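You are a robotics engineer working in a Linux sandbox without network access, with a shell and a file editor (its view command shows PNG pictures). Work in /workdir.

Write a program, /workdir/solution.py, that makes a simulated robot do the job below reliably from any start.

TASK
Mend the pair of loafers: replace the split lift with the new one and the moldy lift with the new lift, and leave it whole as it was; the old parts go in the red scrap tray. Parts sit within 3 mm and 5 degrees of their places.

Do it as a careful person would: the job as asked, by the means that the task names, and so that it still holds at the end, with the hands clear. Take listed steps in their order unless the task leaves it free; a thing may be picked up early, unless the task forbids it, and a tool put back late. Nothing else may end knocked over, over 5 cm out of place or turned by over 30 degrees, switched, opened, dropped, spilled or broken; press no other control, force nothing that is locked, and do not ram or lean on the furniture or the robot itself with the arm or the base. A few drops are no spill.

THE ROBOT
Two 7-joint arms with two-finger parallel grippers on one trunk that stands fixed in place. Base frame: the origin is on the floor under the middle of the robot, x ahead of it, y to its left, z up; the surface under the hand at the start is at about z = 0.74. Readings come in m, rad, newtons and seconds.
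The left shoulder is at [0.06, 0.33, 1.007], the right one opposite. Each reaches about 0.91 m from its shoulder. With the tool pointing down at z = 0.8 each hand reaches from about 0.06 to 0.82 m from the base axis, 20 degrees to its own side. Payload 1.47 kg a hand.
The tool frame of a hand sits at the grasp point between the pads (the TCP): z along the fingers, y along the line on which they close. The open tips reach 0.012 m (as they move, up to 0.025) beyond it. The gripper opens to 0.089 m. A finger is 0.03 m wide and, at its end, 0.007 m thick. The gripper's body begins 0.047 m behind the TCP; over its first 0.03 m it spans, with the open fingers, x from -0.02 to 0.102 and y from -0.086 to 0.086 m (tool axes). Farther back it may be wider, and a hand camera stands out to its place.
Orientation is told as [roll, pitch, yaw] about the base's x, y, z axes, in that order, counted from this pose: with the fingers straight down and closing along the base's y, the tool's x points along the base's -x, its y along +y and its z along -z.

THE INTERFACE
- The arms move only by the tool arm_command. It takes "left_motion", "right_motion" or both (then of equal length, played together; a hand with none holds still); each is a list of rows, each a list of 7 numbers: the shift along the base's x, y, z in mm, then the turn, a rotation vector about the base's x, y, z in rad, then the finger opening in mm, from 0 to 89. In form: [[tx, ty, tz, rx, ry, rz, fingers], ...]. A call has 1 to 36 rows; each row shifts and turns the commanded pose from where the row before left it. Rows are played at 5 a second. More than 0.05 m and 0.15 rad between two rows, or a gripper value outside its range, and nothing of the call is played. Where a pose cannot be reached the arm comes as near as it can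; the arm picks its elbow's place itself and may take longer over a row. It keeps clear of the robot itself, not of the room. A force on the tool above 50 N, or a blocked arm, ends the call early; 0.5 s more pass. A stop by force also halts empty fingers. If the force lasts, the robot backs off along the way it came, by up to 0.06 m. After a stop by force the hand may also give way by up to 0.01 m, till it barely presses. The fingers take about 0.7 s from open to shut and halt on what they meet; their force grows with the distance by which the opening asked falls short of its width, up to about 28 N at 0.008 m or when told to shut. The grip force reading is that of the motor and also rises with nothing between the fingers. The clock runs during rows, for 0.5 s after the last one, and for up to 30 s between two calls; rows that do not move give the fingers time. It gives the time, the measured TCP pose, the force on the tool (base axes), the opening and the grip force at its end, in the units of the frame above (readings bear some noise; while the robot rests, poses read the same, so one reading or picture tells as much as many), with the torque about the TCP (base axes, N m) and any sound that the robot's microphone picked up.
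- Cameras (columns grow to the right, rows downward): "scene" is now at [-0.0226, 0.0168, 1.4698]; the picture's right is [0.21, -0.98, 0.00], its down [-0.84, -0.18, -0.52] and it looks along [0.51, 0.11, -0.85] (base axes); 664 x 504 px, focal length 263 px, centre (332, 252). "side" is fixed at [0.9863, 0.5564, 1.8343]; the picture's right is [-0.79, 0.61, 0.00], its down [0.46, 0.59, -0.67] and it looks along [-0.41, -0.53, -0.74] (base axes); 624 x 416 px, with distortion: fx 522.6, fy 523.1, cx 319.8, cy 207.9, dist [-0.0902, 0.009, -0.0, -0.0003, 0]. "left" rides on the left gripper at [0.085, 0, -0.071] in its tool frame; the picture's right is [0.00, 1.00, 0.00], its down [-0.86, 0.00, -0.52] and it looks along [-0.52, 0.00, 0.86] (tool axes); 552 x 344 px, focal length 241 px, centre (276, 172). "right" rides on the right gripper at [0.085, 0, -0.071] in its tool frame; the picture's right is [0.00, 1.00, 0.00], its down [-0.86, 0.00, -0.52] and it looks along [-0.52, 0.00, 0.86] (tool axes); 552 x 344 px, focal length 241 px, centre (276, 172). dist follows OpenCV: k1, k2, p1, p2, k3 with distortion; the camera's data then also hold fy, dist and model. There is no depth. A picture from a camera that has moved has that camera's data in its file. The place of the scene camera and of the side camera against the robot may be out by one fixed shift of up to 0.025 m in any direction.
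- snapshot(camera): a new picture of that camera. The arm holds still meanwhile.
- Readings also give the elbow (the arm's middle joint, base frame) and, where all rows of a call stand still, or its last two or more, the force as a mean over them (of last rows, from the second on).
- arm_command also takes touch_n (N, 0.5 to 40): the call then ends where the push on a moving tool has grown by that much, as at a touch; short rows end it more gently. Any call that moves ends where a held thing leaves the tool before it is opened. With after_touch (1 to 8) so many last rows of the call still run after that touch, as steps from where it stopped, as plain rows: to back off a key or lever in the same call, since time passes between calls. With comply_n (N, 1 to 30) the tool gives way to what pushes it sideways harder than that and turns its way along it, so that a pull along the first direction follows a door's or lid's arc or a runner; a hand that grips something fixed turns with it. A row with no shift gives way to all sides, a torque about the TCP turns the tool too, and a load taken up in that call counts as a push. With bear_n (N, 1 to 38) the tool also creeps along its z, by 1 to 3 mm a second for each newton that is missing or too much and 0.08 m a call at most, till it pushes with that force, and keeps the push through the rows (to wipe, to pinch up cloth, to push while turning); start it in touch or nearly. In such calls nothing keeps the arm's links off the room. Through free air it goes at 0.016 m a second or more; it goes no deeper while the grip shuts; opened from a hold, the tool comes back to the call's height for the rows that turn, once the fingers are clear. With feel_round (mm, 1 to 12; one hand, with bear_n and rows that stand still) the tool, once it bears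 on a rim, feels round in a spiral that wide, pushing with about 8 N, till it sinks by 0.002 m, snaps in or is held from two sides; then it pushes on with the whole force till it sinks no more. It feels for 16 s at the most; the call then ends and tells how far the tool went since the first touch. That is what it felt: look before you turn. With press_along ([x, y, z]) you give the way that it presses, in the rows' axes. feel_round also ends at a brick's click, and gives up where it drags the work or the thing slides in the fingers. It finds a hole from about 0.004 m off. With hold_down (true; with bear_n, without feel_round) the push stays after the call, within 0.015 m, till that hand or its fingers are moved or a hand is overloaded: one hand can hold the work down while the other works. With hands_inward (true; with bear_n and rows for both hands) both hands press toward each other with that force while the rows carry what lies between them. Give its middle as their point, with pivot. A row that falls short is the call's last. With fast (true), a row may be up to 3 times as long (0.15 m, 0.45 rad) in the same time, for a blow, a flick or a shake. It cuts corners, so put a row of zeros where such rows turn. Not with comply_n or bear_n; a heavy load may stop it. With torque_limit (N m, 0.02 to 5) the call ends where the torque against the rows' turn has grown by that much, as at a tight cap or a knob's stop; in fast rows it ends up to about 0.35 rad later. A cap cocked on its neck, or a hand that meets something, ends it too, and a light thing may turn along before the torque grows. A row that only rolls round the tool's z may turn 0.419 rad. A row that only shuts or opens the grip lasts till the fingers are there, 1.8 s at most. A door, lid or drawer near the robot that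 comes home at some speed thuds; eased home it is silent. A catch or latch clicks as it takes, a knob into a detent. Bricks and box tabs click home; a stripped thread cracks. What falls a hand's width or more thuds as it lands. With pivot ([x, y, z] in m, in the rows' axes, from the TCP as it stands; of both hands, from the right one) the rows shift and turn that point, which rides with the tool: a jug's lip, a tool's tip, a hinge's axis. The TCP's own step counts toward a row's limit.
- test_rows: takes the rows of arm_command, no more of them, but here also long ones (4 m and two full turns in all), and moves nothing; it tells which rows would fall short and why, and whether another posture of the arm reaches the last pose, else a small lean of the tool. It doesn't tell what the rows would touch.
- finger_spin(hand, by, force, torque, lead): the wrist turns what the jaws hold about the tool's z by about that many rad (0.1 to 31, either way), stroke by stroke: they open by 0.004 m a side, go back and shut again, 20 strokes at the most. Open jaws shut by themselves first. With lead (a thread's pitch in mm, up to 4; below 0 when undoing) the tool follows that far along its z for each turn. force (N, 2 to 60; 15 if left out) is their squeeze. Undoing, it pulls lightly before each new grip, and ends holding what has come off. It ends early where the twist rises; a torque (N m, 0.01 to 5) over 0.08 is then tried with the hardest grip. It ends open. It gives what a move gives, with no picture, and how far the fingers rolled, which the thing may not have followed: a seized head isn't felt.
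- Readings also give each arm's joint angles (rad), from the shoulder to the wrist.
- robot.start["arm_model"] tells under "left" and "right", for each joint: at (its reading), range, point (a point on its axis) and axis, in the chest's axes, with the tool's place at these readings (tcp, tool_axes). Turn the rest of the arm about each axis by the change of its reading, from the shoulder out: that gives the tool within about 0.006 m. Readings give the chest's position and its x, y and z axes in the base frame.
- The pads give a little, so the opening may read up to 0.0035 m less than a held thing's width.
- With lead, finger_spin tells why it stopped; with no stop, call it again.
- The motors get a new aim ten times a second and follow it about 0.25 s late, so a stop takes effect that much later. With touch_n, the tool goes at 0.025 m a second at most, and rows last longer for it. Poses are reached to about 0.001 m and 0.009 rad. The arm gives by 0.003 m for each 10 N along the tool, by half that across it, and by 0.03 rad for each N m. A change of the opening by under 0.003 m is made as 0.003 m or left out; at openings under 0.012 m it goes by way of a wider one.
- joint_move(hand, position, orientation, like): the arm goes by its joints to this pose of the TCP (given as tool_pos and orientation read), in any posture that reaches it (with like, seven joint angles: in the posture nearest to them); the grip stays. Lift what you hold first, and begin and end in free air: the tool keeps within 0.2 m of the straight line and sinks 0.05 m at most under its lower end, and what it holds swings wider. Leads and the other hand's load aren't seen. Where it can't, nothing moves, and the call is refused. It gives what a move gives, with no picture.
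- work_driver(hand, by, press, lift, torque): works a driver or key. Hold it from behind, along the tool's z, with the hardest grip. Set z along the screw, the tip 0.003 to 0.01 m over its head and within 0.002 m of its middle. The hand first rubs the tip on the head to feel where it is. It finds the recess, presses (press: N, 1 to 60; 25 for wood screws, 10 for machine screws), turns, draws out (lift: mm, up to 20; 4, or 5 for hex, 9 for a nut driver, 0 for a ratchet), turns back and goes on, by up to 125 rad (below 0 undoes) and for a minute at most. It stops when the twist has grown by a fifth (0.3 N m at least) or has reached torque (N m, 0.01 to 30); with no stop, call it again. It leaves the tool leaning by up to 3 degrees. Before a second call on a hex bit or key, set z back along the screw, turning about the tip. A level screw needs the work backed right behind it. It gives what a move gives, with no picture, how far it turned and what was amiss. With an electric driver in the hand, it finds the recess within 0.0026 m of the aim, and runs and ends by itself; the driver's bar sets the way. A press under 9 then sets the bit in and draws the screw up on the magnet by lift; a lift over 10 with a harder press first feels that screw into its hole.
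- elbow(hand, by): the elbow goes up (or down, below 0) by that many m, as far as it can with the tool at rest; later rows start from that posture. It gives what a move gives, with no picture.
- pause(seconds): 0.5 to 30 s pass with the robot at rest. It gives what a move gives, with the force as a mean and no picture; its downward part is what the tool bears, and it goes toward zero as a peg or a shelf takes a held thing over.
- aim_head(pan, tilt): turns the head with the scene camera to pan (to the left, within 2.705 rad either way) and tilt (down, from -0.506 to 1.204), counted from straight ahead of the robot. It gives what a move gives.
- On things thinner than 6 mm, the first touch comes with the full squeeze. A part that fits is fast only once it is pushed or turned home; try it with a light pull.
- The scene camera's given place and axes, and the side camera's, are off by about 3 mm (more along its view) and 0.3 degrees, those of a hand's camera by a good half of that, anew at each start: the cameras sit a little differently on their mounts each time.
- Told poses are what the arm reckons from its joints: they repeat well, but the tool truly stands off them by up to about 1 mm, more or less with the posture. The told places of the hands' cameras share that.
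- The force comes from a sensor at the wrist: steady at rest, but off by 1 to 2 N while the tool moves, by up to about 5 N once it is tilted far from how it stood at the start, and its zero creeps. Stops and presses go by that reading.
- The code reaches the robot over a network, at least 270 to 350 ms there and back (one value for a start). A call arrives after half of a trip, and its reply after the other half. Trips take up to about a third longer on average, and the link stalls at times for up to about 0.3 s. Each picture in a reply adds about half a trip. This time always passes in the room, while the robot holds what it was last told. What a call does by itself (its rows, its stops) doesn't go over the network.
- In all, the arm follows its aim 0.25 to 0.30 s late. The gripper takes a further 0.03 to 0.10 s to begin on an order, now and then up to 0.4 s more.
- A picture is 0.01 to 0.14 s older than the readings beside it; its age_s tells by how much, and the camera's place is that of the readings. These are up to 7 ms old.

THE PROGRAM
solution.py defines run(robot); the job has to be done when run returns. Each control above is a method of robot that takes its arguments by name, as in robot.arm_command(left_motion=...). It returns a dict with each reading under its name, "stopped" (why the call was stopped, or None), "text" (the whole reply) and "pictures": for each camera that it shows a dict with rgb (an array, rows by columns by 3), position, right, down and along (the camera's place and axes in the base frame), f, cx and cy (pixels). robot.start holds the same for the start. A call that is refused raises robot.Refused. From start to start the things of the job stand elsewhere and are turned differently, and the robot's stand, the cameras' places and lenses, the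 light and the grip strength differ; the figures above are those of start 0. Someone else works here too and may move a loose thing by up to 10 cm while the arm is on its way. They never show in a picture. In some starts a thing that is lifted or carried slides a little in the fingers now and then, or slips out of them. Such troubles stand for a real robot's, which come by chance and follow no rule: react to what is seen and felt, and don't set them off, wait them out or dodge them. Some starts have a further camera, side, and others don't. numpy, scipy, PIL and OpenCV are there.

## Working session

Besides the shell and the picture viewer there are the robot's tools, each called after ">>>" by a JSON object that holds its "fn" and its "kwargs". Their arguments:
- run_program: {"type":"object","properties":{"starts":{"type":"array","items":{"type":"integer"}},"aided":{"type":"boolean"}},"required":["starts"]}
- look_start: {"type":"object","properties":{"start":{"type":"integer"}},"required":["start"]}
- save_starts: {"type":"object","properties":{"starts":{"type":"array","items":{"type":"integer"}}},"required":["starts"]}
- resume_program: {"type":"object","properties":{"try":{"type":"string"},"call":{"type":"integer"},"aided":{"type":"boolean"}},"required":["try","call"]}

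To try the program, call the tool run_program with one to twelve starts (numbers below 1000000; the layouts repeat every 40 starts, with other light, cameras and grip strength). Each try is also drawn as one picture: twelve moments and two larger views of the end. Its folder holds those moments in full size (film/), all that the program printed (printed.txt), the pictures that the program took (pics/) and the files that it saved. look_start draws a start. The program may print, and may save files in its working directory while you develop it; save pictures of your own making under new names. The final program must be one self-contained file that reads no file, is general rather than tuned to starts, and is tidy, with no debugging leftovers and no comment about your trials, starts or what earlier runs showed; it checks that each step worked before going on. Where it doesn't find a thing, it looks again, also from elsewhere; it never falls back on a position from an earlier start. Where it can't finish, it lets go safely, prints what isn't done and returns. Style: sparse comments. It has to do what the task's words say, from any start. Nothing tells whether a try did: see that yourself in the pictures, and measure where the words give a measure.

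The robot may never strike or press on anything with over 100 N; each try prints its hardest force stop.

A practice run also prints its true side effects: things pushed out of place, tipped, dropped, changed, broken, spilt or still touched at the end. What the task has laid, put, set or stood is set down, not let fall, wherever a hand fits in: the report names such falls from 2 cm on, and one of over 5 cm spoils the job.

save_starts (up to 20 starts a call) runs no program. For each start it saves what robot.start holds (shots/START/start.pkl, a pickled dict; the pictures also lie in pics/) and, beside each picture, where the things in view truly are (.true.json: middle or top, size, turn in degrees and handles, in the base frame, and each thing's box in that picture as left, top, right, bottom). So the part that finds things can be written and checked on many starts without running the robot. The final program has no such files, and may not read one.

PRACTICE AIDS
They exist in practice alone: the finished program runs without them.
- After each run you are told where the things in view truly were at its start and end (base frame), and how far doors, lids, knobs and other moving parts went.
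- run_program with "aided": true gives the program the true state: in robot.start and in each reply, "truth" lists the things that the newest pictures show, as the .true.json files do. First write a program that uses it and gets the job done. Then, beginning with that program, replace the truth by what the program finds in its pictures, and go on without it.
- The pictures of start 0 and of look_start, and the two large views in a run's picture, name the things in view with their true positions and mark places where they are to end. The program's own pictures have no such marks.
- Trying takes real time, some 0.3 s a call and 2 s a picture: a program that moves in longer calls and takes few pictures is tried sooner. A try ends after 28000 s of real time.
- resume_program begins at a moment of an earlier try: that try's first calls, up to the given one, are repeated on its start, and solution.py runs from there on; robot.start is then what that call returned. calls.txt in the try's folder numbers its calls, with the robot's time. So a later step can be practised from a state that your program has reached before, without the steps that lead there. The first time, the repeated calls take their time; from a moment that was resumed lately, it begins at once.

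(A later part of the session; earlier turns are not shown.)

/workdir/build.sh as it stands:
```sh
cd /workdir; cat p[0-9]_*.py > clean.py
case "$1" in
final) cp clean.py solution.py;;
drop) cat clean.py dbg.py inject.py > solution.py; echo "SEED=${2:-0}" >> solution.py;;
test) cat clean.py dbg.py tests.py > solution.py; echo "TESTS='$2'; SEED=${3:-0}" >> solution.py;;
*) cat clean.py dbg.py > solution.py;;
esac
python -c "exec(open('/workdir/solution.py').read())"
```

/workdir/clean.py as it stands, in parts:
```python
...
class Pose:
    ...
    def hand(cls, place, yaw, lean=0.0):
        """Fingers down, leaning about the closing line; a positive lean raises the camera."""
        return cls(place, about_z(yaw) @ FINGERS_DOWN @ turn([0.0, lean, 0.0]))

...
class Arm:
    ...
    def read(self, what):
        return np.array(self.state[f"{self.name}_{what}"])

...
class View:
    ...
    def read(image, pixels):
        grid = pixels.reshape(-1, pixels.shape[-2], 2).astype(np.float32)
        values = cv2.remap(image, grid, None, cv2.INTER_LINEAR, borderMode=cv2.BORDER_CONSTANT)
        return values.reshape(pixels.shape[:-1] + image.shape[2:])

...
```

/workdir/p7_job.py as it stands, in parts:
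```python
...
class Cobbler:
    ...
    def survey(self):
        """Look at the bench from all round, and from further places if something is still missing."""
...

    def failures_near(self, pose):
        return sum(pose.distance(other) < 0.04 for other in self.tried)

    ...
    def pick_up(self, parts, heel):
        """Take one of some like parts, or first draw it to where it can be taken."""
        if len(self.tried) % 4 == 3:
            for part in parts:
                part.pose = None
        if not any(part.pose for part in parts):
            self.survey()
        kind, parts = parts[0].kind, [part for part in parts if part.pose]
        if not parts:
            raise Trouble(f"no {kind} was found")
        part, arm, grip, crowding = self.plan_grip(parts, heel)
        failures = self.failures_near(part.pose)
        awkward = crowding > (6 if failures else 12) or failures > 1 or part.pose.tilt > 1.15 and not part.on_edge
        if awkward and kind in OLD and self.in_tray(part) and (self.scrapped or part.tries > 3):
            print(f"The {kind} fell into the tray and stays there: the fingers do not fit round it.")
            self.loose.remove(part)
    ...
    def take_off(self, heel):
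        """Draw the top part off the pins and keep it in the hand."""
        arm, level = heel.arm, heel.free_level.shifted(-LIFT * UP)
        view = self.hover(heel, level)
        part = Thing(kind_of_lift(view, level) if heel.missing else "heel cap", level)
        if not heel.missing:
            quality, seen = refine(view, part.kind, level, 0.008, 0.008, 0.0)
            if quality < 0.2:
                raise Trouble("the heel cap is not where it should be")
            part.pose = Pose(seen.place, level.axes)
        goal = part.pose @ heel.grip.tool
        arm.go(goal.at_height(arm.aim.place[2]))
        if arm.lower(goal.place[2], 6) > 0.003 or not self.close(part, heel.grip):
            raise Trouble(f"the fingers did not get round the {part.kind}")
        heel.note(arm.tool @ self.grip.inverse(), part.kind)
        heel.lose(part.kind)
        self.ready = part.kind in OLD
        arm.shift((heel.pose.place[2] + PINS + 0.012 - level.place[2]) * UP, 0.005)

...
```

>>> {"fn": "run_program", "kwargs": {"starts": [800,801,803,804,806,808,809,810,811,814,815,816], "aided": false}}

```text
start 800: the program ran to its end; ended at 904 s after 452 calls; force stops 0; side effects: none; picture: runs/035_start800/film.png
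truly, at the start (base frame, m): new lift middle [0.641, 0.063, 0.744], turned 53.0 degrees; brown lift middle [0.528, -0.038, 0.851], turned -180.0 degrees; new lift middle [0.316, -0.071, 0.744], turned 59.0 degrees; brown lift middle [0.392, -0.038, 0.851], turned -180.0 degrees; black heel cap middle [0.528, -0.038, 0.861], turned -180.0 degrees; black heel cap middle [0.392, -0.038, 0.861], turned -180.0 degrees; split lift middle [0.528, -0.038, 0.842], turned -180.0 degrees; moldy lift middle [0.392, -0.038, 0.842], turned -180.0 degrees; red scrap tray top [0.35, 0.12, 0.744], turned -180.0 degrees; leaflet middle [0.482, -0.318, 0.873], turned 180.0 degrees; red scrap tray middle [0.35, 0.12, 0.752], turned -180.0 degrees; sign mast middle [0.765, -0.1, 0.834], turned 0.0 degrees
truly, at the end (base frame, m): new lift middle [0.528, -0.038, 0.842], turned 180.0 degrees; brown lift middle [0.528, -0.038, 0.851], turned -180.0 degrees; new lift middle [0.392, -0.038, 0.842], turned -179.0 degrees; brown lift middle [0.392, -0.038, 0.851], turned -180.0 degrees; black heel cap middle [0.528, -0.038, 0.861], turned -180.0 degrees; black heel cap middle [0.392, -0.038, 0.861], turned -179.0 degrees; split lift middle [0.327, 0.122, 0.748], turned 179.0 degrees; moldy lift middle [0.384, 0.122, 0.748], turned -179.0 degrees; red scrap tray top [0.354, 0.12, 0.744], turned -180.0 degrees; red scrap tray middle [0.354, 0.12, 0.752], turned -180.0 degrees; leaflet middle [0.482, -0.318, 0.873], turned 180.0 degrees; sign mast middle [0.765, -0.1, 0.834], turned 0.0 degrees; medium post middle [0.745, -0.025, 0.778], turned -180.0 degrees
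Setback: the fingers missed the new lift.
Setback: the fingers missed the new lift.
Setback: the brown lift is not where it was.
Setback: the brown lift is not where it was.
Both loafers are mended and the old lifts are in the tray.

start 801: the program ran to its end; ended at 550 s after 304 calls; force stops 0; side effects: none; picture: runs/035_start801/film.png
truly, at the start (base frame, m): new lift middle [0.653, -0.001, 0.744], turned 41.0 degrees; brown lift middle [0.578, -0.188, 0.851], turned -180.0 degrees; new lift middle [0.541, -0.081, 0.744], turned 28.0 degrees; brown lift middle [0.442, -0.188, 0.851], turned -180.0 degrees; black heel cap middle [0.578, -0.188, 0.861], turned -180.0 degrees; black heel cap middle [0.442, -0.188, 0.861], turned -180.0 degrees; split lift middle [0.578, -0.188, 0.842], turned -180.0 degrees; moldy lift middle [0.442, -0.188, 0.842], turned -180.0 degrees; red scrap tray top [0.4, -0.03, 0.744], turned -180.0 degrees; leaflet middle [0.547, -0.475, 0.873], turned -174.0 degrees; red scrap tray middle [0.4, -0.03, 0.752], turned -180.0 degrees
truly, at the end (base frame, m): new lift middle [0.578, -0.188, 0.842], turned 180.0 degrees; brown lift middle [0.578, -0.187, 0.851], turned 179.0 degrees; new lift middle [0.442, -0.188, 0.842], turned 180.0 degrees; brown lift middle [0.443, -0.188, 0.851], turned 180.0 degrees; black heel cap middle [0.578, -0.188, 0.861], turned 180.0 degrees; black heel cap middle [0.442, -0.188, 0.861], turned 180.0 degrees; split lift middle [0.378, -0.026, 0.748], turned -179.0 degrees; moldy lift middle [0.434, -0.026, 0.748], turned -179.0 degrees; red scrap tray top [0.403, -0.03, 0.744], turned -180.0 degrees; red scrap tray middle [0.403, -0.03, 0.752], turned -180.0 degrees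; leaflet middle [0.547, -0.475, 0.873], turned -174.0 degrees; sign mast middle [0.815, -0.25, 0.834], turned 0.0 degrees; medium post middle [0.795, -0.175, 0.778], turned -180.0 degrees
Both loafers are mended and the old lifts are in the tray.

start 803: the program ran to its end; ended at 573 s after 317 calls; force stops 0; side effects: none; picture: runs/035_start803/film.png
truly, at the start (base frame, m): new lift middle [0.729, 0.002, 0.744], turned 53.0 degrees; brown lift middle [0.628, -0.038, 0.851], turned 180.0 degrees; new lift middle [0.674, 0.114, 0.744], turned 167.0 degrees; brown lift middle [0.492, -0.038, 0.851], turned 180.0 degrees; black heel cap middle [0.628, -0.038, 0.861], turned 180.0 degrees; black heel cap middle [0.492, -0.038, 0.861], turned 180.0 degrees; split lift middle [0.628, -0.038, 0.842], turned 180.0 degrees; moldy lift middle [0.492, -0.038, 0.842], turned 180.0 degrees; red scrap tray top [0.504, 0.124, 0.744], turned -8.0 degrees; red scrap tray middle [0.504, 0.124, 0.752], turned -8.0 degrees
truly, at the end (base frame, m): new lift middle [0.492, -0.038, 0.842], turned 180.0 degrees; brown lift middle [0.628, -0.038, 0.851], turned 180.0 degrees; new lift middle [0.628, -0.038, 0.842], turned 180.0 degrees; brown lift middle [0.492, -0.038, 0.851], turned -180.0 degrees; black heel cap middle [0.628, -0.038, 0.861], turned 180.0 degrees; black heel cap middle [0.492, -0.038, 0.861], turned 180.0 degrees; split lift middle [0.527, 0.119, 0.748], turned 173.0 degrees; moldy lift middle [0.471, 0.132, 0.748], turned 172.0 degrees; red scrap tray top [0.501, 0.124, 0.744], turned -8.0 degrees; red scrap tray middle [0.501, 0.124, 0.752], turned -8.0 degrees; leaflet middle [0.674, -0.332, 0.873], turned -176.0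 degrees; sign mast middle [0.865, -0.1, 0.834], turned 0.0 degrees; medium post middle [0.845, -0.025, 0.778], turned -180.0 degrees
Both loafers are mended and the old lifts are in the tray.

start 804: the program ran to its end; ended at 545 s after 304 calls; force stops 0; side effects: none; picture: runs/035_start804/film.png
truly, at the start (base frame, m): new lift middle [0.694, 0.122, 0.744], turned 2.0 degrees; brown lift middle [0.648, 0.028, 0.851], turned -135.0 degrees; new lift middle [0.543, -0.17, 0.744], turned 15.0 degrees; brown lift middle [0.552, -0.068, 0.851], turned -135.0 degrees; black heel cap middle [0.648, 0.028, 0.861], turned -135.0 degrees; black heel cap middle [0.552, -0.068, 0.861], turned -135.0 degrees; split lift middle [0.648, 0.028, 0.842], turned -135.0 degrees; moldy lift middle [0.552, -0.068, 0.842], turned -135.0 degrees; red scrap tray top [0.41, 0.014, 0.744], turned -135.0 degrees; red scrap tray middle [0.41, 0.014, 0.752], turned -135.0 degrees; pink baby loafer middle [0.694, 0.276, 0.765], turned -131.0 degrees
truly, at the end (base frame, m): new lift middle [0.648, 0.028, 0.842], turned -135.0 degrees; brown lift middle [0.648, 0.029, 0.851], turned -135.0 degrees; new lift middle [0.552, -0.067, 0.842], turned -135.0 degrees; brown lift middle [0.552, -0.068, 0.851], turned -135.0 degrees; black heel cap middle [0.648, 0.028, 0.861], turned -135.0 degrees; black heel cap middle [0.552, -0.068, 0.861], turned -135.0 degrees; split lift middle [0.395, -0.005, 0.748], turned -134.0 degrees; moldy lift middle [0.433, 0.039, 0.748], turned -134.0 degrees; red scrap tray top [0.413, 0.016, 0.744], turned -135.0 degrees; red scrap tray middle [0.413, 0.016, 0.752], turned -135.0 degrees; leaflet middle [0.876, -0.19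, 0.873], turned -136.0 degrees; sign mast middle [0.859, 0.152, 0.834], turned 45.0 degrees; medium post middle [0.792, 0.191, 0.778], turned -135.0 degrees
Both loafers are mended and the old lifts are in the tray.

start 806: the program ran to its end; ended at 476 s after 282 calls; force stops 0; side effects: none; picture: runs/035_start806/film.png
truly, at the start (base frame, m): new lift middle [0.639, 0.074, 0.744], turned 145.0 degrees; brown lift middle [0.528, -0.088, 0.851], turned -180.0 degrees; new lift middle [0.482, 0.063, 0.744], turned -153.0 degrees; brown lift middle [0.392, -0.088, 0.851], turned -180.0 degrees; black heel cap middle [0.528, -0.088, 0.861], turned -180.0 degrees; black heel cap middle [0.392, -0.088, 0.861], turned -180.0 degrees; split lift middle [0.528, -0.088, 0.842], turned -180.0 degrees; moldy lift middle [0.392, -0.088, 0.842], turned -180.0 degrees; red scrap tray top [0.35, 0.07, 0.744], turned -180.0 degrees; red scrap tray middle [0.35, 0.07, 0.752], turned -180.0 degrees; leaflet middle [0.529, -0.386, 0.873], turned -175.0 degrees; pink baby loafer middle [0.736, 0.055, 0.765], turned -176.0 degrees
truly, at the end (base frame, m): new lift middle [0.392, -0.088, 0.842], turned 180.0 degrees; brown lift middle [0.528, -0.088, 0.851], turned -180.0 degrees; new lift middle [0.528, -0.088, 0.842], turned -180.0 degrees; brown lift middle [0.392, -0.088, 0.851], turned -180.0 degrees; black heel cap middle [0.528, -0.088, 0.861], turned -179.0 degrees; black heel cap middle [0.392, -0.088, 0.861], turned -179.0 degrees; split lift middle [0.326, 0.073, 0.748], turned -180.0 degrees; moldy lift middle [0.383, 0.069, 0.748], turned 180.0 degrees; red scrap tray top [0.353, 0.07, 0.744], turned -180.0 degrees; red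 scrap tray middle [0.353, 0.07, 0.752], turned -180.0 degrees; leaflet middle [0.529, -0.386, 0.873], turned -175.0 degrees; sign mast middle [0.765, -0.15, 0.834], turned 0.0 degrees; medium post middle [0.745, -0.075, 0.778], turned -180.0 degrees
Setback: the brown lift is not where it was.
Both loafers are mended and the old lifts are in the tray.

start 808: the program ran to its end; ended at 615 s after 337 calls; force stops 0; side effects: none; picture: runs/035_start808/film.png
truly, at the start (base frame, m): new lift middle [0.716, 0.034, 0.744], turned 3.0 degrees; brown lift middle [0.578, -0.038, 0.851], turned 180.0 degrees; new lift middle [0.634, 0.098, 0.744], turned -19.0 degrees; brown lift middle [0.442, -0.038, 0.851], turned 180.0 degrees; black heel cap middle [0.578, -0.038, 0.861], turned 180.0 degrees; black heel cap middle [0.442, -0.038, 0.861], turned 180.0 degrees; split lift middle [0.578, -0.038, 0.842], turned 180.0 degrees; moldy lift middle [0.442, -0.038, 0.842], turned 180.0 degrees; red scrap tray top [0.446, 0.11, 0.744], turned 14.0 degrees; leaflet middle [0.513, -0.362, 0.873], turned 177.0 degrees; red scrap tray middle [0.446, 0.11, 0.752], turned 14.0 degrees
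truly, at the end (base frame, m): new lift middle [0.442, -0.038, 0.842], turned -180.0 degrees; brown lift middle [0.578, -0.038, 0.851], turned -180.0 degrees; new lift middle [0.578, -0.038, 0.842], turned -180.0 degrees; brown lift middle [0.442, -0.038, 0.851], turned 180.0 degrees; black heel cap middle [0.578, -0.038, 0.861], turned 179.0 degrees; black heel cap middle [0.442, -0.038, 0.861], turned -179.0 degrees; split lift middle [0.469, 0.114, 0.748], turned -166.0 degrees; moldy lift middle [0.413, 0.1, 0.748], turned -167.0 degrees; red scrap tray top [0.443, 0.109, 0.744], turned 14.0 degrees; red scrap tray middle [0.443, 0.109, 0.752], turned 14.0 degrees; leaflet middle [0.513, -0.362, 0.873], turned 177.0 degrees; sign mast middle [0.815, -0.1, 0.834], turned 0.0 degrees; medium post middle [0.795, -0.025, 0.778], turned -180.0 degrees
Setback: the brown lift is not where it was.
Both loafers are mended and the old lifts are in the tray.

start 809: the program ran to its end; ended at 648 s after 351 calls; force stops 0; side effects: none; picture: runs/035_start809/film.png
truly, at the start (base frame, m): new lift middle [0.596, 0.091, 0.744], turned -6.0 degrees; brown lift middle [0.628, -0.038, 0.851], turned 180.0 degrees; new lift middle [0.726, -0.002, 0.744], turned -24.0 degrees; brown lift middle [0.492, -0.038, 0.851], turned 180.0 degrees; black heel cap middle [0.628, -0.038, 0.861], turned 180.0 degrees; black heel cap middle [0.492, -0.038, 0.861], turned 180.0 degrees; split lift middle [0.628, -0.038, 0.842], turned 180.0 degrees; moldy lift middle [0.492, -0.038, 0.842], turned 180.0 degrees; red scrap tray top [0.45, 0.12, 0.744], turned -180.0 degrees; red scrap tray middle [0.45, 0.12, 0.752], turned -180.0 degrees; leaflet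 middle [0.601, -0.367, 0.873], turned -179.0 degrees
truly, at the end (base frame, m): new lift middle [0.628, -0.038, 0.842], turned 180.0 degrees; brown lift middle [0.628, -0.038, 0.851], turned 180.0 degrees; new lift middle [0.492, -0.038, 0.842], turned 180.0 degrees; brown lift middle [0.492, -0.038, 0.851], turned 180.0 degrees; black heel cap middle [0.628, -0.038, 0.861], turned -180.0 degrees; black heel cap middle [0.492, -0.038, 0.861], turned -179.0 degrees; split lift middle [0.426, 0.118, 0.748], turned -179.0 degrees; moldy lift middle [0.483, 0.118, 0.748], turned 1.0 degrees; red scrap tray top [0.452, 0.12, 0.744], turned 180.0 degrees; red scrap tray middle [0.452, 0.12, 0.752], turned 180.0 degrees; leaflet middle [0.601, -0.367, 0.873], turned -179.0 degrees; sign mast middle [0.865, -0.1, 0.834], turned 0.0 degrees; medium post middle [0.845, -0.025, 0.778], turned -180.0 degrees
Both loafers are mended and the old lifts are in the tray.

start 810: the program ran to its end; ended at 602 s after 321 calls; force stops 0; side effects: none; picture: runs/035_start810/film.png
truly, at the start (base frame, m): new lift middle [0.625, 0.013, 0.744], turned -146.0 degrees; brown lift middle [0.528, -0.088, 0.851], turned -180.0 degrees; new lift middle [0.524, 0.034, 0.744], turned -15.0 degrees; brown lift middle [0.392, -0.088, 0.851], turned -180.0 degrees; black heel cap middle [0.528, -0.088, 0.861], turned -180.0 degrees; black heel cap middle [0.392, -0.088, 0.861], turned -180.0 degrees; split lift middle [0.528, -0.088, 0.842], turned -180.0 degrees; moldy lift middle [0.392, -0.088, 0.842], turned -180.0 degrees; red scrap tray top [0.35, 0.07, 0.744], turned -180.0 degrees; red scrap tray middle [0.35, 0.07, 0.752], turned -180.0 degrees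; leaflet middle [0.459, -0.414, 0.873], turned 180.0 degrees; pink baby loafer middle [0.736, 0.055, 0.765], turned -176.0 degrees; medium post middle [0.745, -0.075, 0.778], turned -180.0 degrees; sign mast middle [0.765, -0.15, 0.834], turned 0.0 degrees
truly, at the end (base frame, m): new lift middle [0.528, -0.088, 0.842], turned -180.0 degrees; brown lift middle [0.528, -0.088, 0.851], turned -180.0 degrees; new lift middle [0.392, -0.088, 0.842], turned -180.0 degrees; brown lift middle [0.392, -0.088, 0.851], turned -180.0 degrees; black heel cap middle [0.528, -0.088, 0.861], turned 179.0 degrees; black heel cap middle [0.392, -0.088, 0.861], turned 180.0 degrees; split lift middle [0.326, 0.072, 0.748], turned 179.0 degrees; moldy lift middle [0.383, 0.068, 0.748], turned 180.0 degrees; red scrap tray top [0.352, 0.07, 0.744], turned -180.0 degrees; red scrap tray middle [0.352, 0.07, 0.752], turned -180.0 degrees; leaflet middle [0.459, -0.414, 0.873], turned 180.0 degrees; sign mast middle [0.765, -0.15, 0.834], turned 0.0 degrees; medium post middle [0.745, -0.075, 0.778], turned -180.0 degrees
Setback: the fingers missed the brown lift.
Both loafers are mended and the old lifts are in the tray.

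start 811: the program ran to its end; ended at 478 s after 266 calls; force stops 0; side effects: none; picture: runs/035_start811/film.png
truly, at the start (base frame, m): new lift middle [0.638, 0.114, 0.744], turned 136.0 degrees; brown lift middle [0.528, -0.038, 0.851], turned -180.0 degrees; new lift middle [0.487, 0.104, 0.744], turned 80.0 degrees; brown lift middle [0.392, -0.038, 0.851], turned -180.0 degrees; black heel cap middle [0.528, -0.038, 0.861], turned -180.0 degrees; black heel cap middle [0.392, -0.038, 0.861], turned -180.0 degrees; split lift middle [0.528, -0.038, 0.842], turned -180.0 degrees; moldy lift middle [0.392, -0.038, 0.842], turned -180.0 degrees; red scrap tray top [0.35, 0.12, 0.744], turned -180.0 degrees; leaflet middle [0.526, -0.355, 0.873], turned -176.0 degrees; red scrap tray middle [0.35, 0.12, 0.752], turned -180.0 degrees; sign mast middle [0.765, -0.1, 0.834], turned 0.0 degrees
truly, at the end (base frame, m): new lift middle [0.392, -0.038, 0.842], turned 180.0 degrees; brown lift middle [0.528, -0.038, 0.851], turned 180.0 degrees; new lift middle [0.528, -0.038, 0.842], turned 180.0 degrees; brown lift middle [0.392, -0.038, 0.851], turned 180.0 degrees; black heel cap middle [0.528, -0.038, 0.861], turned -180.0 degrees; black heel cap middle [0.392, -0.038, 0.861], turned -180.0 degrees; split lift middle [0.373, 0.123, 0.748], turned -180.0 degrees; moldy lift middle [0.316, 0.123, 0.748], turned 178.0 degrees; red scrap tray top [0.346, 0.12, 0.744], turned 180.0 degrees; red scrap tray middle [0.346, 0.12, 0.752], turned 180.0 degrees; leaflet middle [0.526, -0.355, 0.873], turned -176.0 degrees; sign mast middle [0.765, -0.1, 0.834], turned 0.0 degrees; medium post middle [0.745, -0.025, 0.778], turned -180.0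 degrees
Both loafers are mended and the old lifts are in the tray.

start 814: the program ran to its end; ended at 537 s after 316 calls; force stops 0; side effects: none; picture: runs/035_start814/film.png
truly, at the start (base frame, m): new lift middle [0.64, 0.111, 0.744], turned 104.0 degrees; brown lift middle [0.528, -0.038, 0.851], turned 180.0 degrees; new lift middle [0.61, -0.051, 0.744], turned -29.0 degrees; brown lift middle [0.392, -0.038, 0.851], turned 180.0 degrees; black heel cap middle [0.528, -0.038, 0.861], turned 180.0 degrees; black heel cap middle [0.392, -0.038, 0.861], turned 180.0 degrees; split lift middle [0.528, -0.038, 0.842], turned 180.0 degrees; moldy lift middle [0.392, -0.038, 0.842], turned 180.0 degrees; red scrap tray top [0.471, 0.112, 0.744], turned 164.0 degrees; leaflet middle [0.594, -0.346, 0.873], turned -176.0 degrees; red scrap tray middle [0.471, 0.112, 0.752], turned 164.0 degrees; sign mast middle [0.765, -0.1, 0.834], turned 0.0 degrees; medium post middle [0.745, -0.025, 0.778], turned -180.0 degrees
truly, at the end (base frame, m): new lift middle [0.528, -0.038, 0.842], turned -179.0 degrees; brown lift middle [0.528, -0.038, 0.851], turned -179.0 degrees; new lift middle [0.392, -0.038, 0.842], turned 180.0 degrees; brown lift middle [0.392, -0.038, 0.851], turned -179.0 degrees; black heel cap middle [0.528, -0.038, 0.861], turned -179.0 degrees; black heel cap middle [0.392, -0.038, 0.861], turned -179.0 degrees; split lift middle [0.449, 0.119, 0.748], turned 164.0 degrees; moldy lift middle [0.505, 0.103, 0.748], turned 163.0 degrees; red scrap tray top [0.475, 0.111, 0.744], turned 164.0 degrees; red scrap tray middle [0.475, 0.111, 0.752], turned 164.0 degrees; leaflet middle [0.594, -0.346, 0.873],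 turned -176.0 degrees; sign mast middle [0.765, -0.1, 0.834], turned 0.0 degrees; medium post middle [0.745, -0.025, 0.778], turned -180.0 degrees
Both loafers are mended and the old lifts are in the tray.

start 815: the program ran to its end; ended at 583 s after 341 calls; force stops 0; side effects: none; picture: runs/035_start815/film.png
truly, at the start (base frame, m): new lift middle [0.736, -0.064, 0.744], turned -6.0 degrees; brown lift middle [0.628, -0.138, 0.851], turned -180.0 degrees; new lift middle [0.599, 0.045, 0.744], turned 92.0 degrees; brown lift middle [0.492, -0.138, 0.851], turned -180.0 degrees; black heel cap middle [0.628, -0.138, 0.861], turned -180.0 degrees; black heel cap middle [0.492, -0.138, 0.861], turned -180.0 degrees; split lift middle [0.628, -0.138, 0.842], turned -180.0 degrees; moldy lift middle [0.492, -0.138, 0.842], turned -180.0 degrees; red scrap tray top [0.45, 0.02, 0.744], turned -180.0 degrees; red scrap tray middle [0.45, 0.02, 0.752], turned -180.0 degrees; leaflet middle [0.607, -0.437, 0.873], turned -176.0 degrees
truly, at the end (base frame, m): new lift middle [0.493, -0.138, 0.842], turned -180.0 degrees; brown lift middle [0.628, -0.137, 0.851], turned 180.0 degrees; new lift middle [0.628, -0.138, 0.842], turned 179.0 degrees; brown lift middle [0.492, -0.138, 0.851], turned 180.0 degrees; black heel cap middle [0.628, -0.138, 0.861], turned 180.0 degrees; black heel cap middle [0.492, -0.138, 0.861], turned -179.0 degrees; split lift middle [0.474, 0.023, 0.748], turned -180.0 degrees; moldy lift middle [0.416, 0.017, 0.748], turned 0.0 degrees; red scrap tray top [0.447, 0.02, 0.744], turned 180.0 degrees; red scrap tray middle [0.447, 0.02, 0.752], turned 180.0 degrees; leaflet middle [0.607, -0.437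, 0.873], turned -176.0 degrees; sign mast middle [0.865, -0.2, 0.834], turned 0.0 degrees; medium post middle [0.845, -0.125, 0.778], turned -180.0 degrees
Setback: a part slipped out of the right hand.
Both loafers are mended and the old lifts are in the tray.

start 816: the program ran to its end; ended at 563 s after 316 calls; force stops 0; side effects: none; picture: runs/035_start816/film.png
truly, at the start (base frame, m): new lift middle [0.755, 0.156, 0.744], turned -55.0 degrees; brown lift middle [0.628, -0.038, 0.851], turned 180.0 degrees; new lift middle [0.705, 0.03, 0.744], turned -95.0 degrees; brown lift middle [0.492, -0.038, 0.851], turned 180.0 degrees; black heel cap middle [0.628, -0.038, 0.861], turned 180.0 degrees; black heel cap middle [0.492, -0.038, 0.861], turned 180.0 degrees; split lift middle [0.628, -0.038, 0.842], turned 180.0 degrees; moldy lift middle [0.492, -0.038, 0.842], turned 180.0 degrees; red scrap tray top [0.536, 0.135, 0.744], turned -28.0 degrees; red scrap tray middle [0.536, 0.135, 0.752], turned -28.0 degrees; leaflet middle [0.629, -0.335, 0.873], turned 176.0 degrees
truly, at the end (base frame, m): new lift middle [0.628, -0.038, 0.842], turned 180.0 degrees; brown lift middle [0.628, -0.038, 0.851], turned 179.0 degrees; new lift middle [0.492, -0.038, 0.842], turned 179.0 degrees; brown lift middle [0.492, -0.038, 0.851], turned 180.0 degrees; black heel cap middle [0.628, -0.038, 0.861], turned -180.0 degrees; black heel cap middle [0.492, -0.038, 0.861], turned -179.0 degrees; split lift middle [0.556, 0.124, 0.748], turned 152.0 degrees; moldy lift middle [0.507, 0.151, 0.748], turned 152.0 degrees; red scrap tray top [0.533, 0.136, 0.744], turned -28.0 degrees; red scrap tray middle [0.533, 0.136, 0.752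], turned -28.0 degrees; leaflet middle [0.629, -0.335, 0.873], turned 176.0 degrees; sign mast middle [0.865, -0.1, 0.834], turned 0.0 degrees; medium post middle [0.845, -0.025, 0.778], turned -180.0 degrees
Both loafers are mended and the old lifts are in the tray.
```

View /workdir/runs/035_start815/film.png

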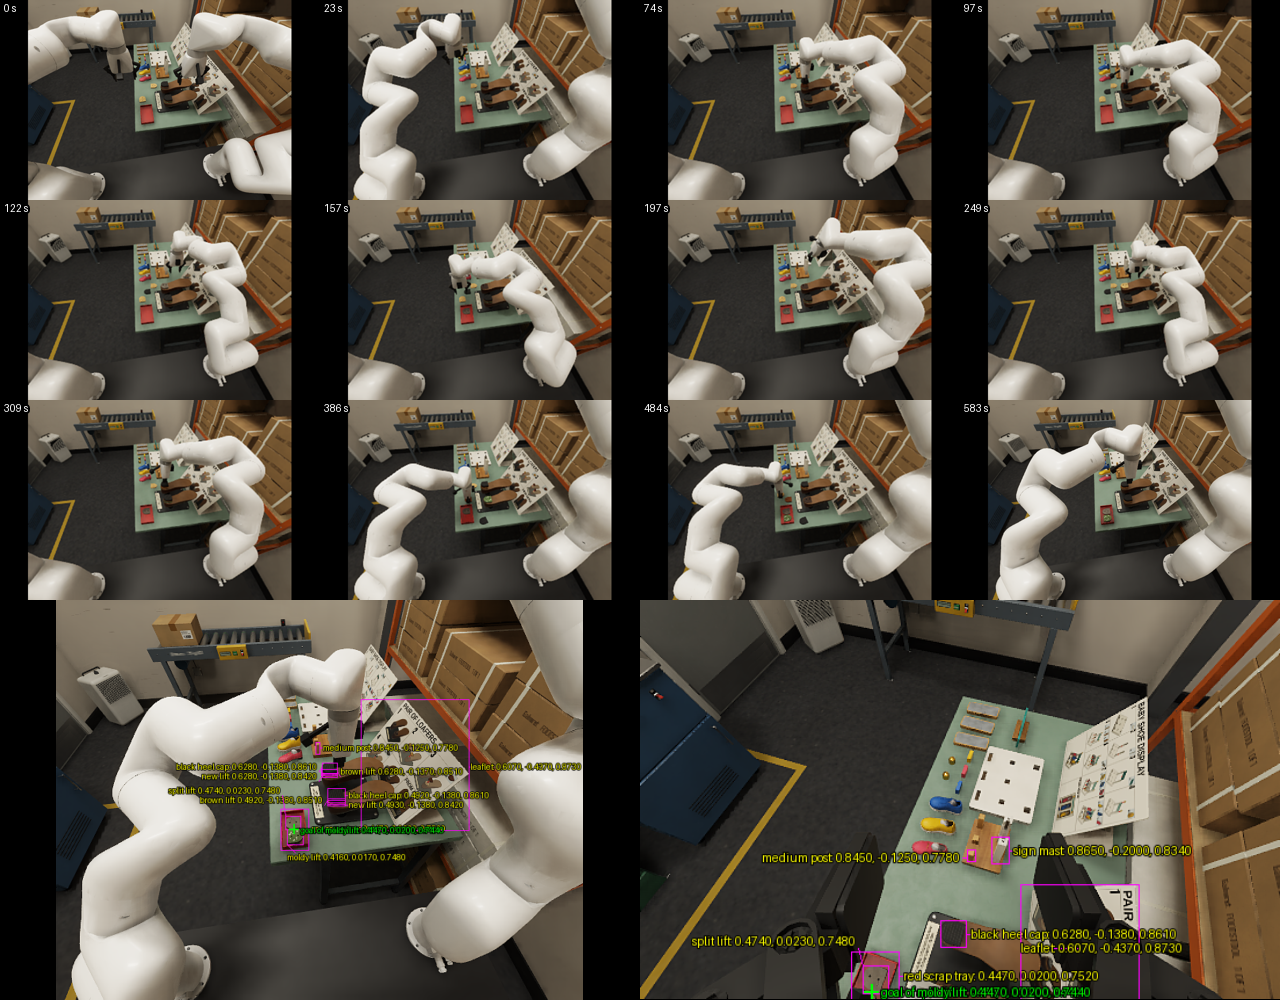

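```bash
cd /workdir && mkdir -p bak/035 && cp p[0-9]_*.py solution.py bak/035/ && cmp solution.py runs/035_start800/solution.py && echo identical && python3 - <<'E'
from PIL import Image, ImageDraw
import glob,os
for s in (800,815):
    ps=[p for p in sorted(glob.glob(f'runs/035_start{s}/pics/*.png')) if not os.path.basename(p).startswith('000')]
    print(s,len(ps))
    W=Image.new('RGB',(10*200,((len(ps)+9)//10)*125))
    for i,p in enumerate(ps):
        im=Image.open(p).resize((200,125)); ImageDraw.Draw(im).text((3,2),os.path.basename(p)[:5],fill=(255,255,0)); W.paste(im,((i%10)*200,(i//10)*125))
    W.save(f'/tmp/m{s}.png')
E
```

```text
identical
800 116
815 74
```

View /tmp/m800.png

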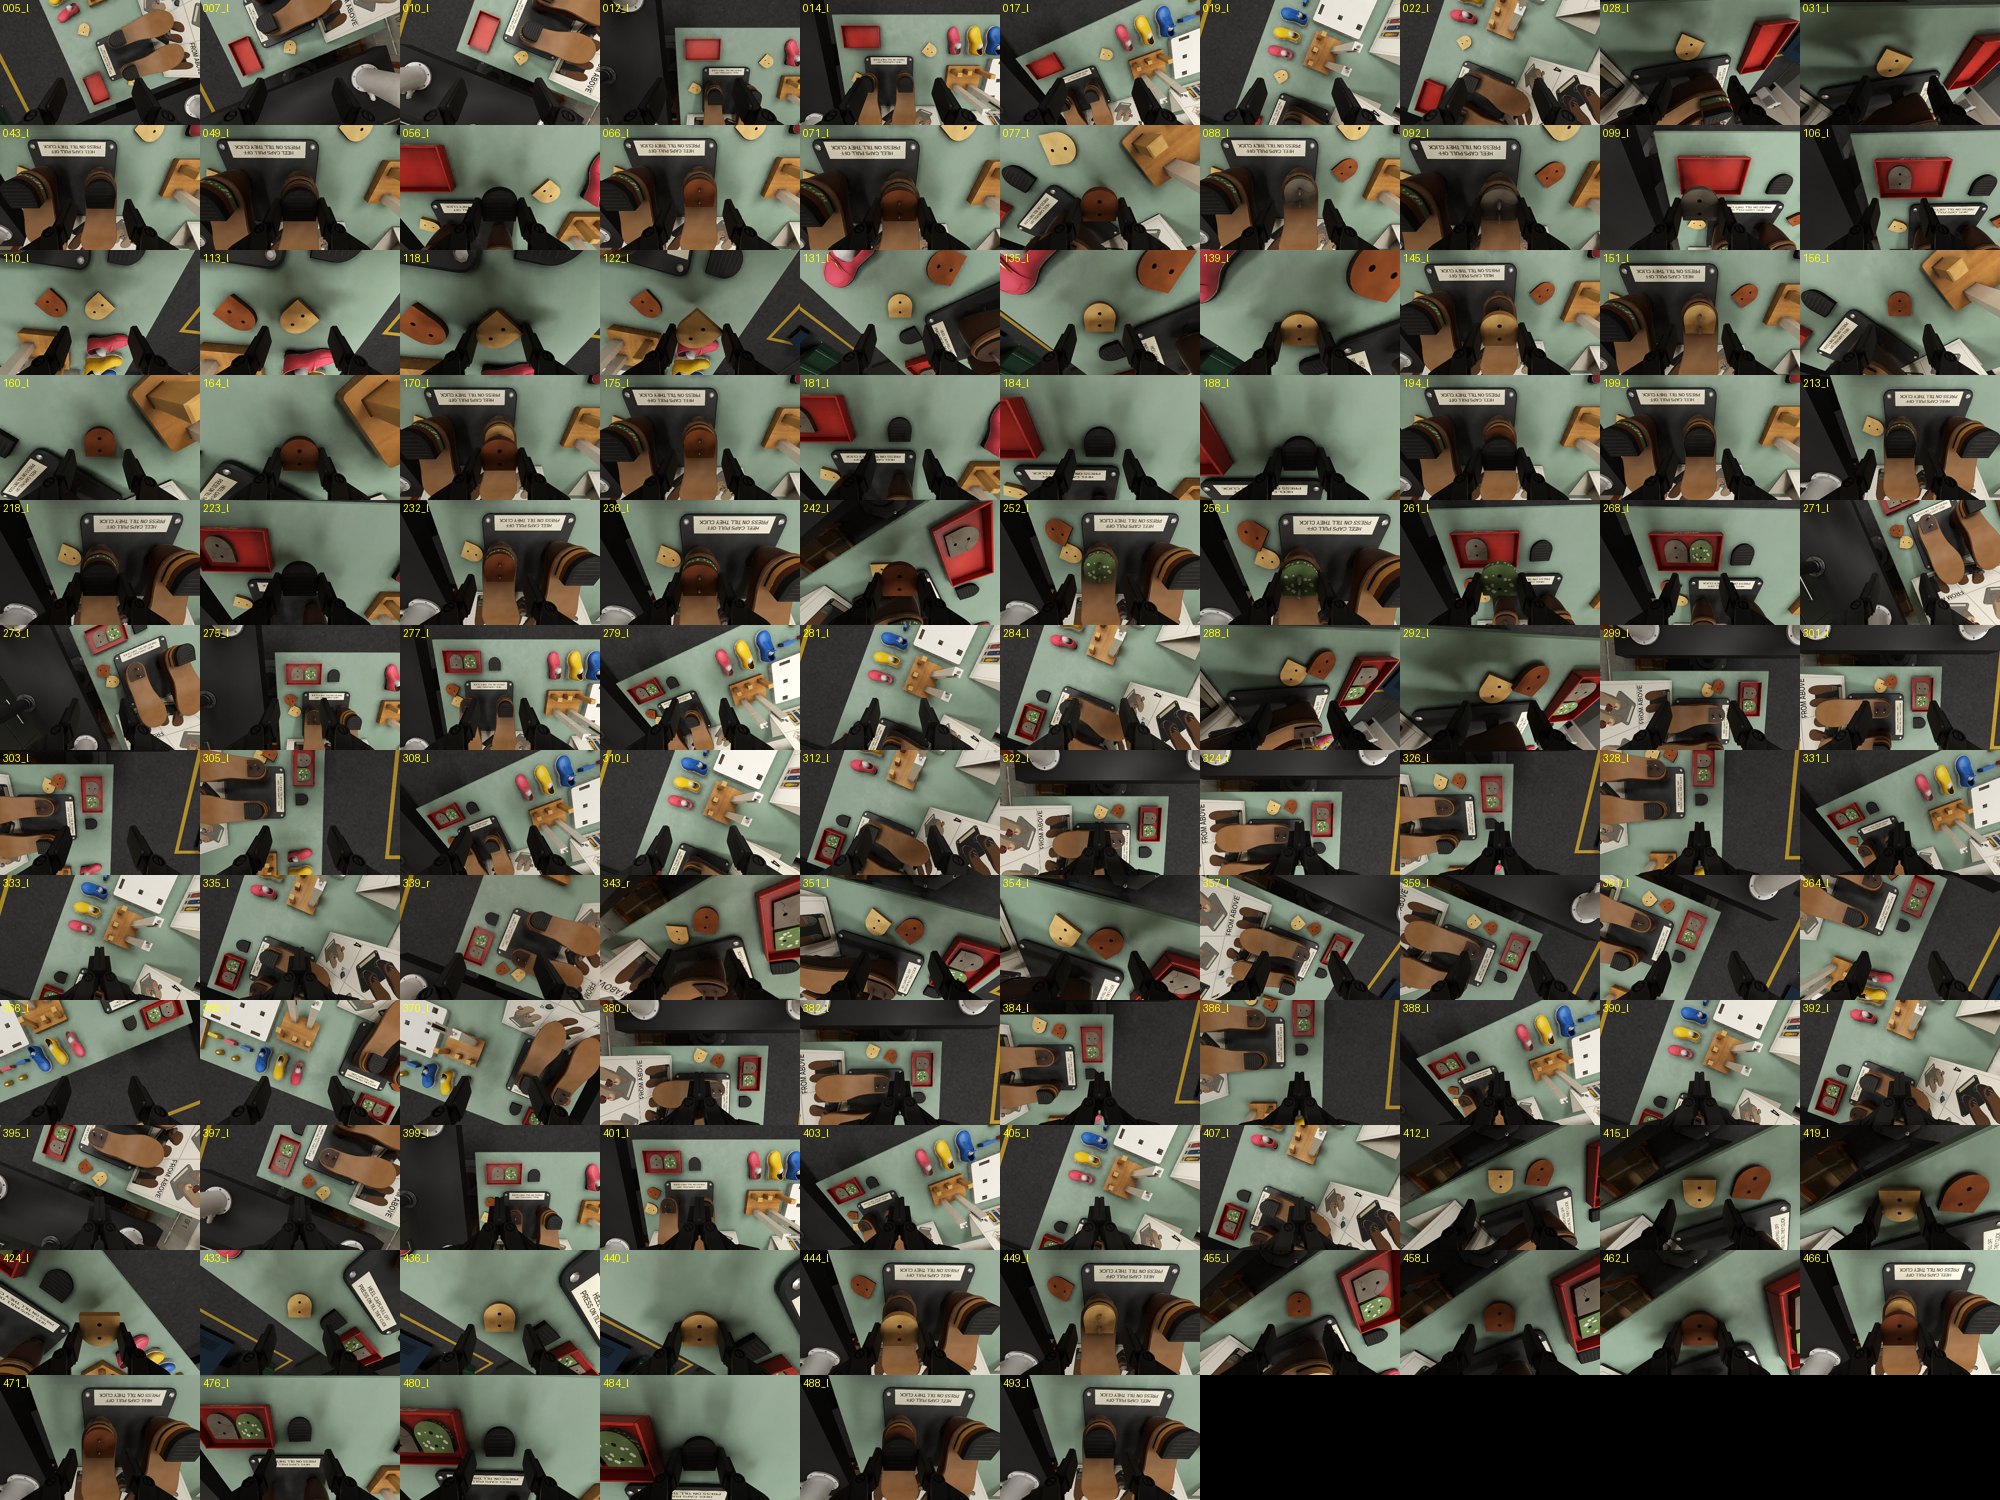

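View /tmp/m815.png

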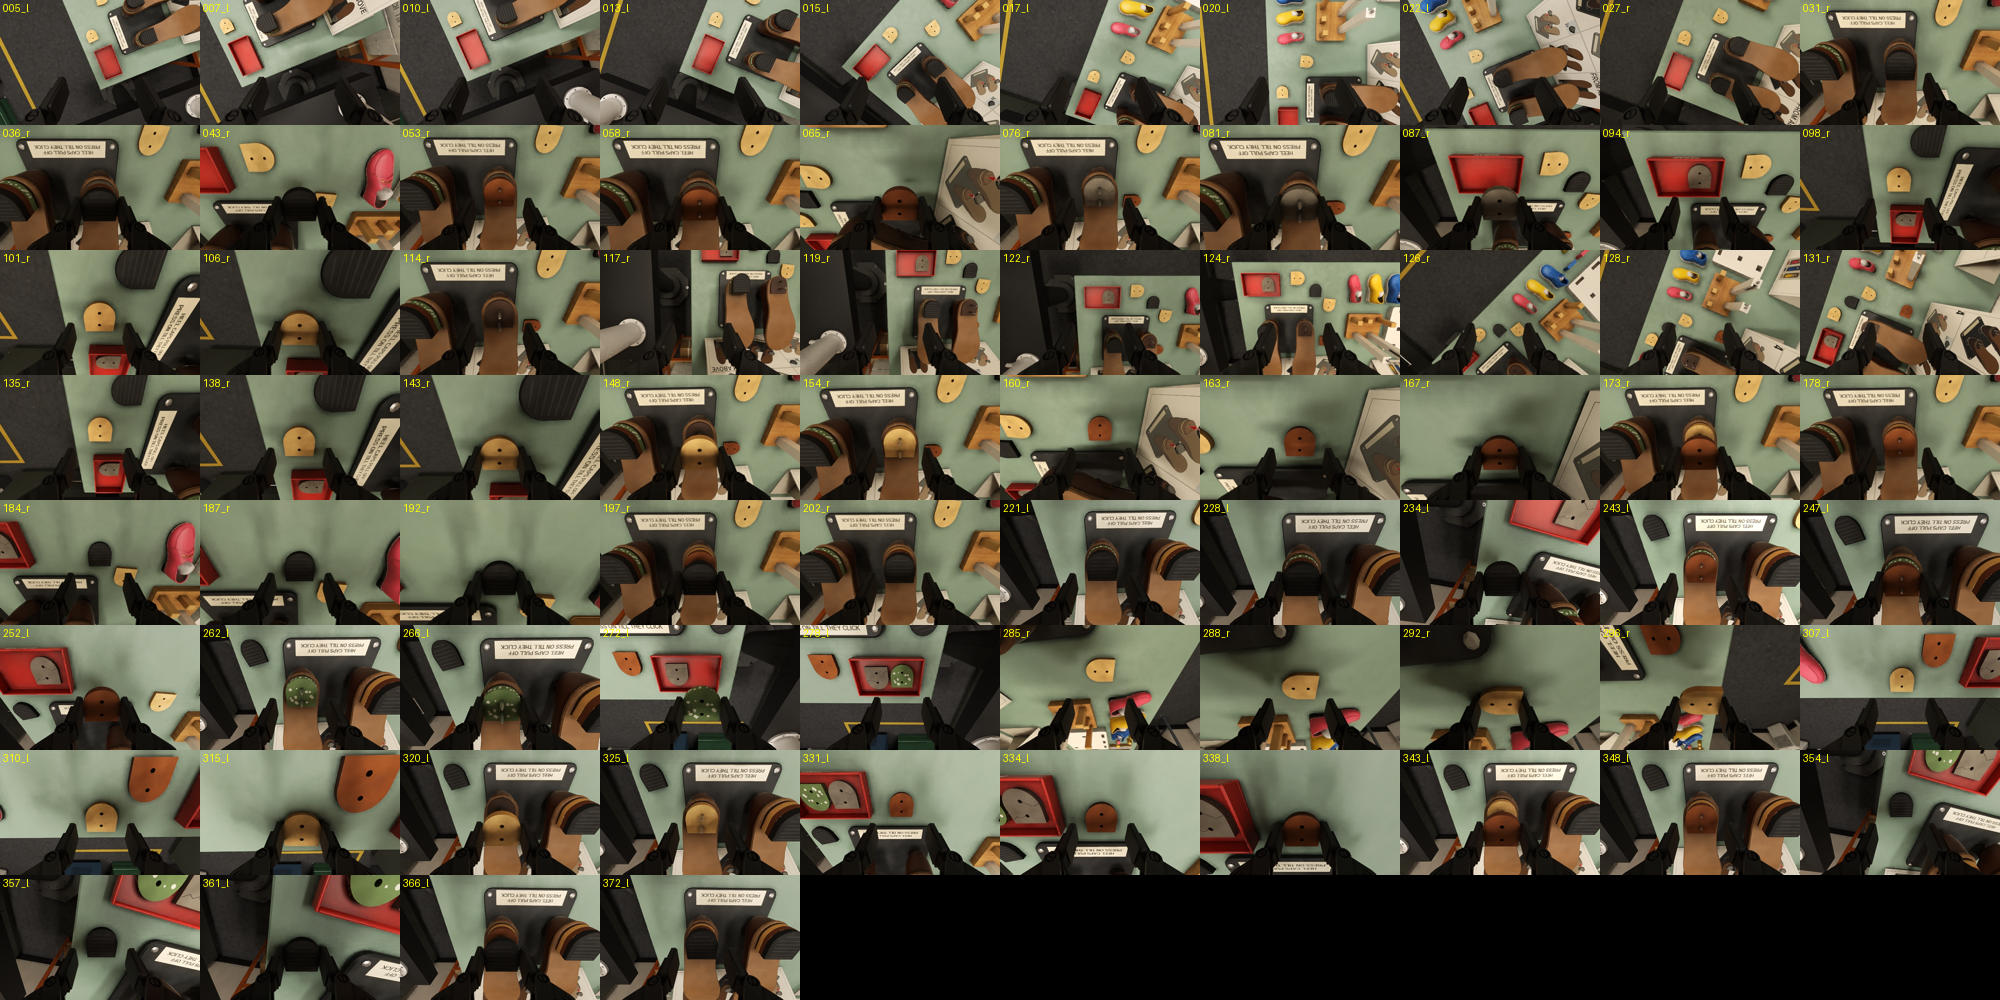

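```bash
cd /workdir && python - <<'E'
def sub(f,a,b):
    s=open(f).read(); assert s.count(a)==1,(f,a,s.count(a)); open(f,'w').write(s.replace(a,b))
sub('p7_job.py','''        if not any(part.pose for part in parts):
            self.survey()
''','''        self.seek_lost()
''')
sub('p7_job.py','''    def failures_near(self, pose):''','''    def seek_lost(self):
        if not all(part.pose for part in self.loose):
            self.survey()

    def failures_near(self, pose):''')
sub('p7_job.py','''        """Draw the top part off the pins and keep it in the hand."""
''','''        """Draw the top part off the pins and keep it in the hand."""
        self.seek_lost()
''')
E
sh build.sh
```

```text
(no output)
```

>>> {"fn": "run_program", "kwargs": {"starts": [800,810], "aided": true}}

```text
start 800: the program ran to its end; ended at 619 s after 329 calls; force stops 0; side effects: none; picture: runs/036_start800/film.png
truly, at the start (base frame, m): new lift middle [0.641, 0.063, 0.744], turned 53.0 degrees; brown lift middle [0.528, -0.038, 0.851], turned -180.0 degrees; new lift middle [0.316, -0.071, 0.744], turned 59.0 degrees; brown lift middle [0.392, -0.038, 0.851], turned -180.0 degrees; black heel cap middle [0.528, -0.038, 0.861], turned -180.0 degrees; black heel cap middle [0.392, -0.038, 0.861], turned -180.0 degrees; split lift middle [0.528, -0.038, 0.842], turned -180.0 degrees; moldy lift middle [0.392, -0.038, 0.842], turned -180.0 degrees; red scrap tray top [0.35, 0.12, 0.744], turned -180.0 degrees; leaflet middle [0.482, -0.318, 0.873], turned 180.0 degrees; red scrap tray middle [0.35, 0.12, 0.752], turned -180.0 degrees; sign mast middle [0.765, -0.1, 0.834], turned 0.0 degrees
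truly, at the end (base frame, m): new lift middle [0.528, -0.038, 0.842], turned -180.0 degrees; brown lift middle [0.528, -0.038, 0.851], turned -180.0 degrees; new lift middle [0.392, -0.038, 0.842], turned 180.0 degrees; brown lift middle [0.392, -0.038, 0.851], turned -180.0 degrees; black heel cap middle [0.528, -0.038, 0.861], turned -180.0 degrees; black heel cap middle [0.392, -0.038, 0.861], turned -180.0 degrees; split lift middle [0.326, 0.123, 0.748], turned -180.0 degrees; moldy lift middle [0.383, 0.119, 0.748], turned 179.0 degrees; red scrap tray top [0.353, 0.12, 0.744], turned -180.0 degrees; red scrap tray middle [0.353, 0.12, 0.752], turned -180.0 degrees; leaflet middle [0.482, -0.318, 0.873], turned 180.0 degrees; sign mast middle [0.765, -0.1, 0.834], turned 0.0 degrees; medium post middle [0.745, -0.025, 0.778], turned -180.0 degrees
Setback: a part slipped out of the left hand.
Both loafers are mended and the old lifts are in the tray.

start 810: the program ran to its end; ended at 659 s after 355 calls; force stops 0; side effects: none; picture: runs/036_start810/film.png
truly, at the start (base frame, m): new lift middle [0.625, 0.013, 0.744], turned -146.0 degrees; brown lift middle [0.528, -0.088, 0.851], turned -180.0 degrees; new lift middle [0.524, 0.034, 0.744], turned -15.0 degrees; brown lift middle [0.392, -0.088, 0.851], turned -180.0 degrees; black heel cap middle [0.528, -0.088, 0.861], turned -180.0 degrees; black heel cap middle [0.392, -0.088, 0.861], turned -180.0 degrees; split lift middle [0.528, -0.088, 0.842], turned -180.0 degrees; moldy lift middle [0.392, -0.088, 0.842], turned -180.0 degrees; red scrap tray top [0.35, 0.07, 0.744], turned -180.0 degrees; red scrap tray middle [0.35, 0.07, 0.752], turned -180.0 degrees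; leaflet middle [0.459, -0.414, 0.873], turned 180.0 degrees; pink baby loafer middle [0.736, 0.055, 0.765], turned -176.0 degrees; medium post middle [0.745, -0.075, 0.778], turned -180.0 degrees; sign mast middle [0.765, -0.15, 0.834], turned 0.0 degrees
truly, at the end (base frame, m): new lift middle [0.528, -0.088, 0.842], turned -180.0 degrees; brown lift middle [0.528, -0.088, 0.851], turned -180.0 degrees; new lift middle [0.392, -0.088, 0.842], turned 180.0 degrees; brown lift middle [0.392, -0.088, 0.851], turned -180.0 degrees; black heel cap middle [0.528, -0.088, 0.861], turned 180.0 degrees; black heel cap middle [0.392, -0.088, 0.861], turned -179.0 degrees; split lift middle [0.327, 0.069, 0.748], turned -179.0 degrees; moldy lift middle [0.384, 0.07, 0.748], turned -179.0 degrees; red scrap tray top [0.354, 0.071, 0.744], turned -179.0 degrees; red scrap tray middle [0.354, 0.071, 0.752], turned -179.0 degrees; leaflet middle [0.459, -0.414, 0.873], turned 180.0 degrees; sign mast middle [0.765, -0.15, 0.834], turned 0.0 degrees; medium post middle [0.745, -0.075, 0.778], turned -180.0 degrees
Setback: a part slipped out of the left hand.
Both loafers are mended and the old lifts are in the tray.
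```

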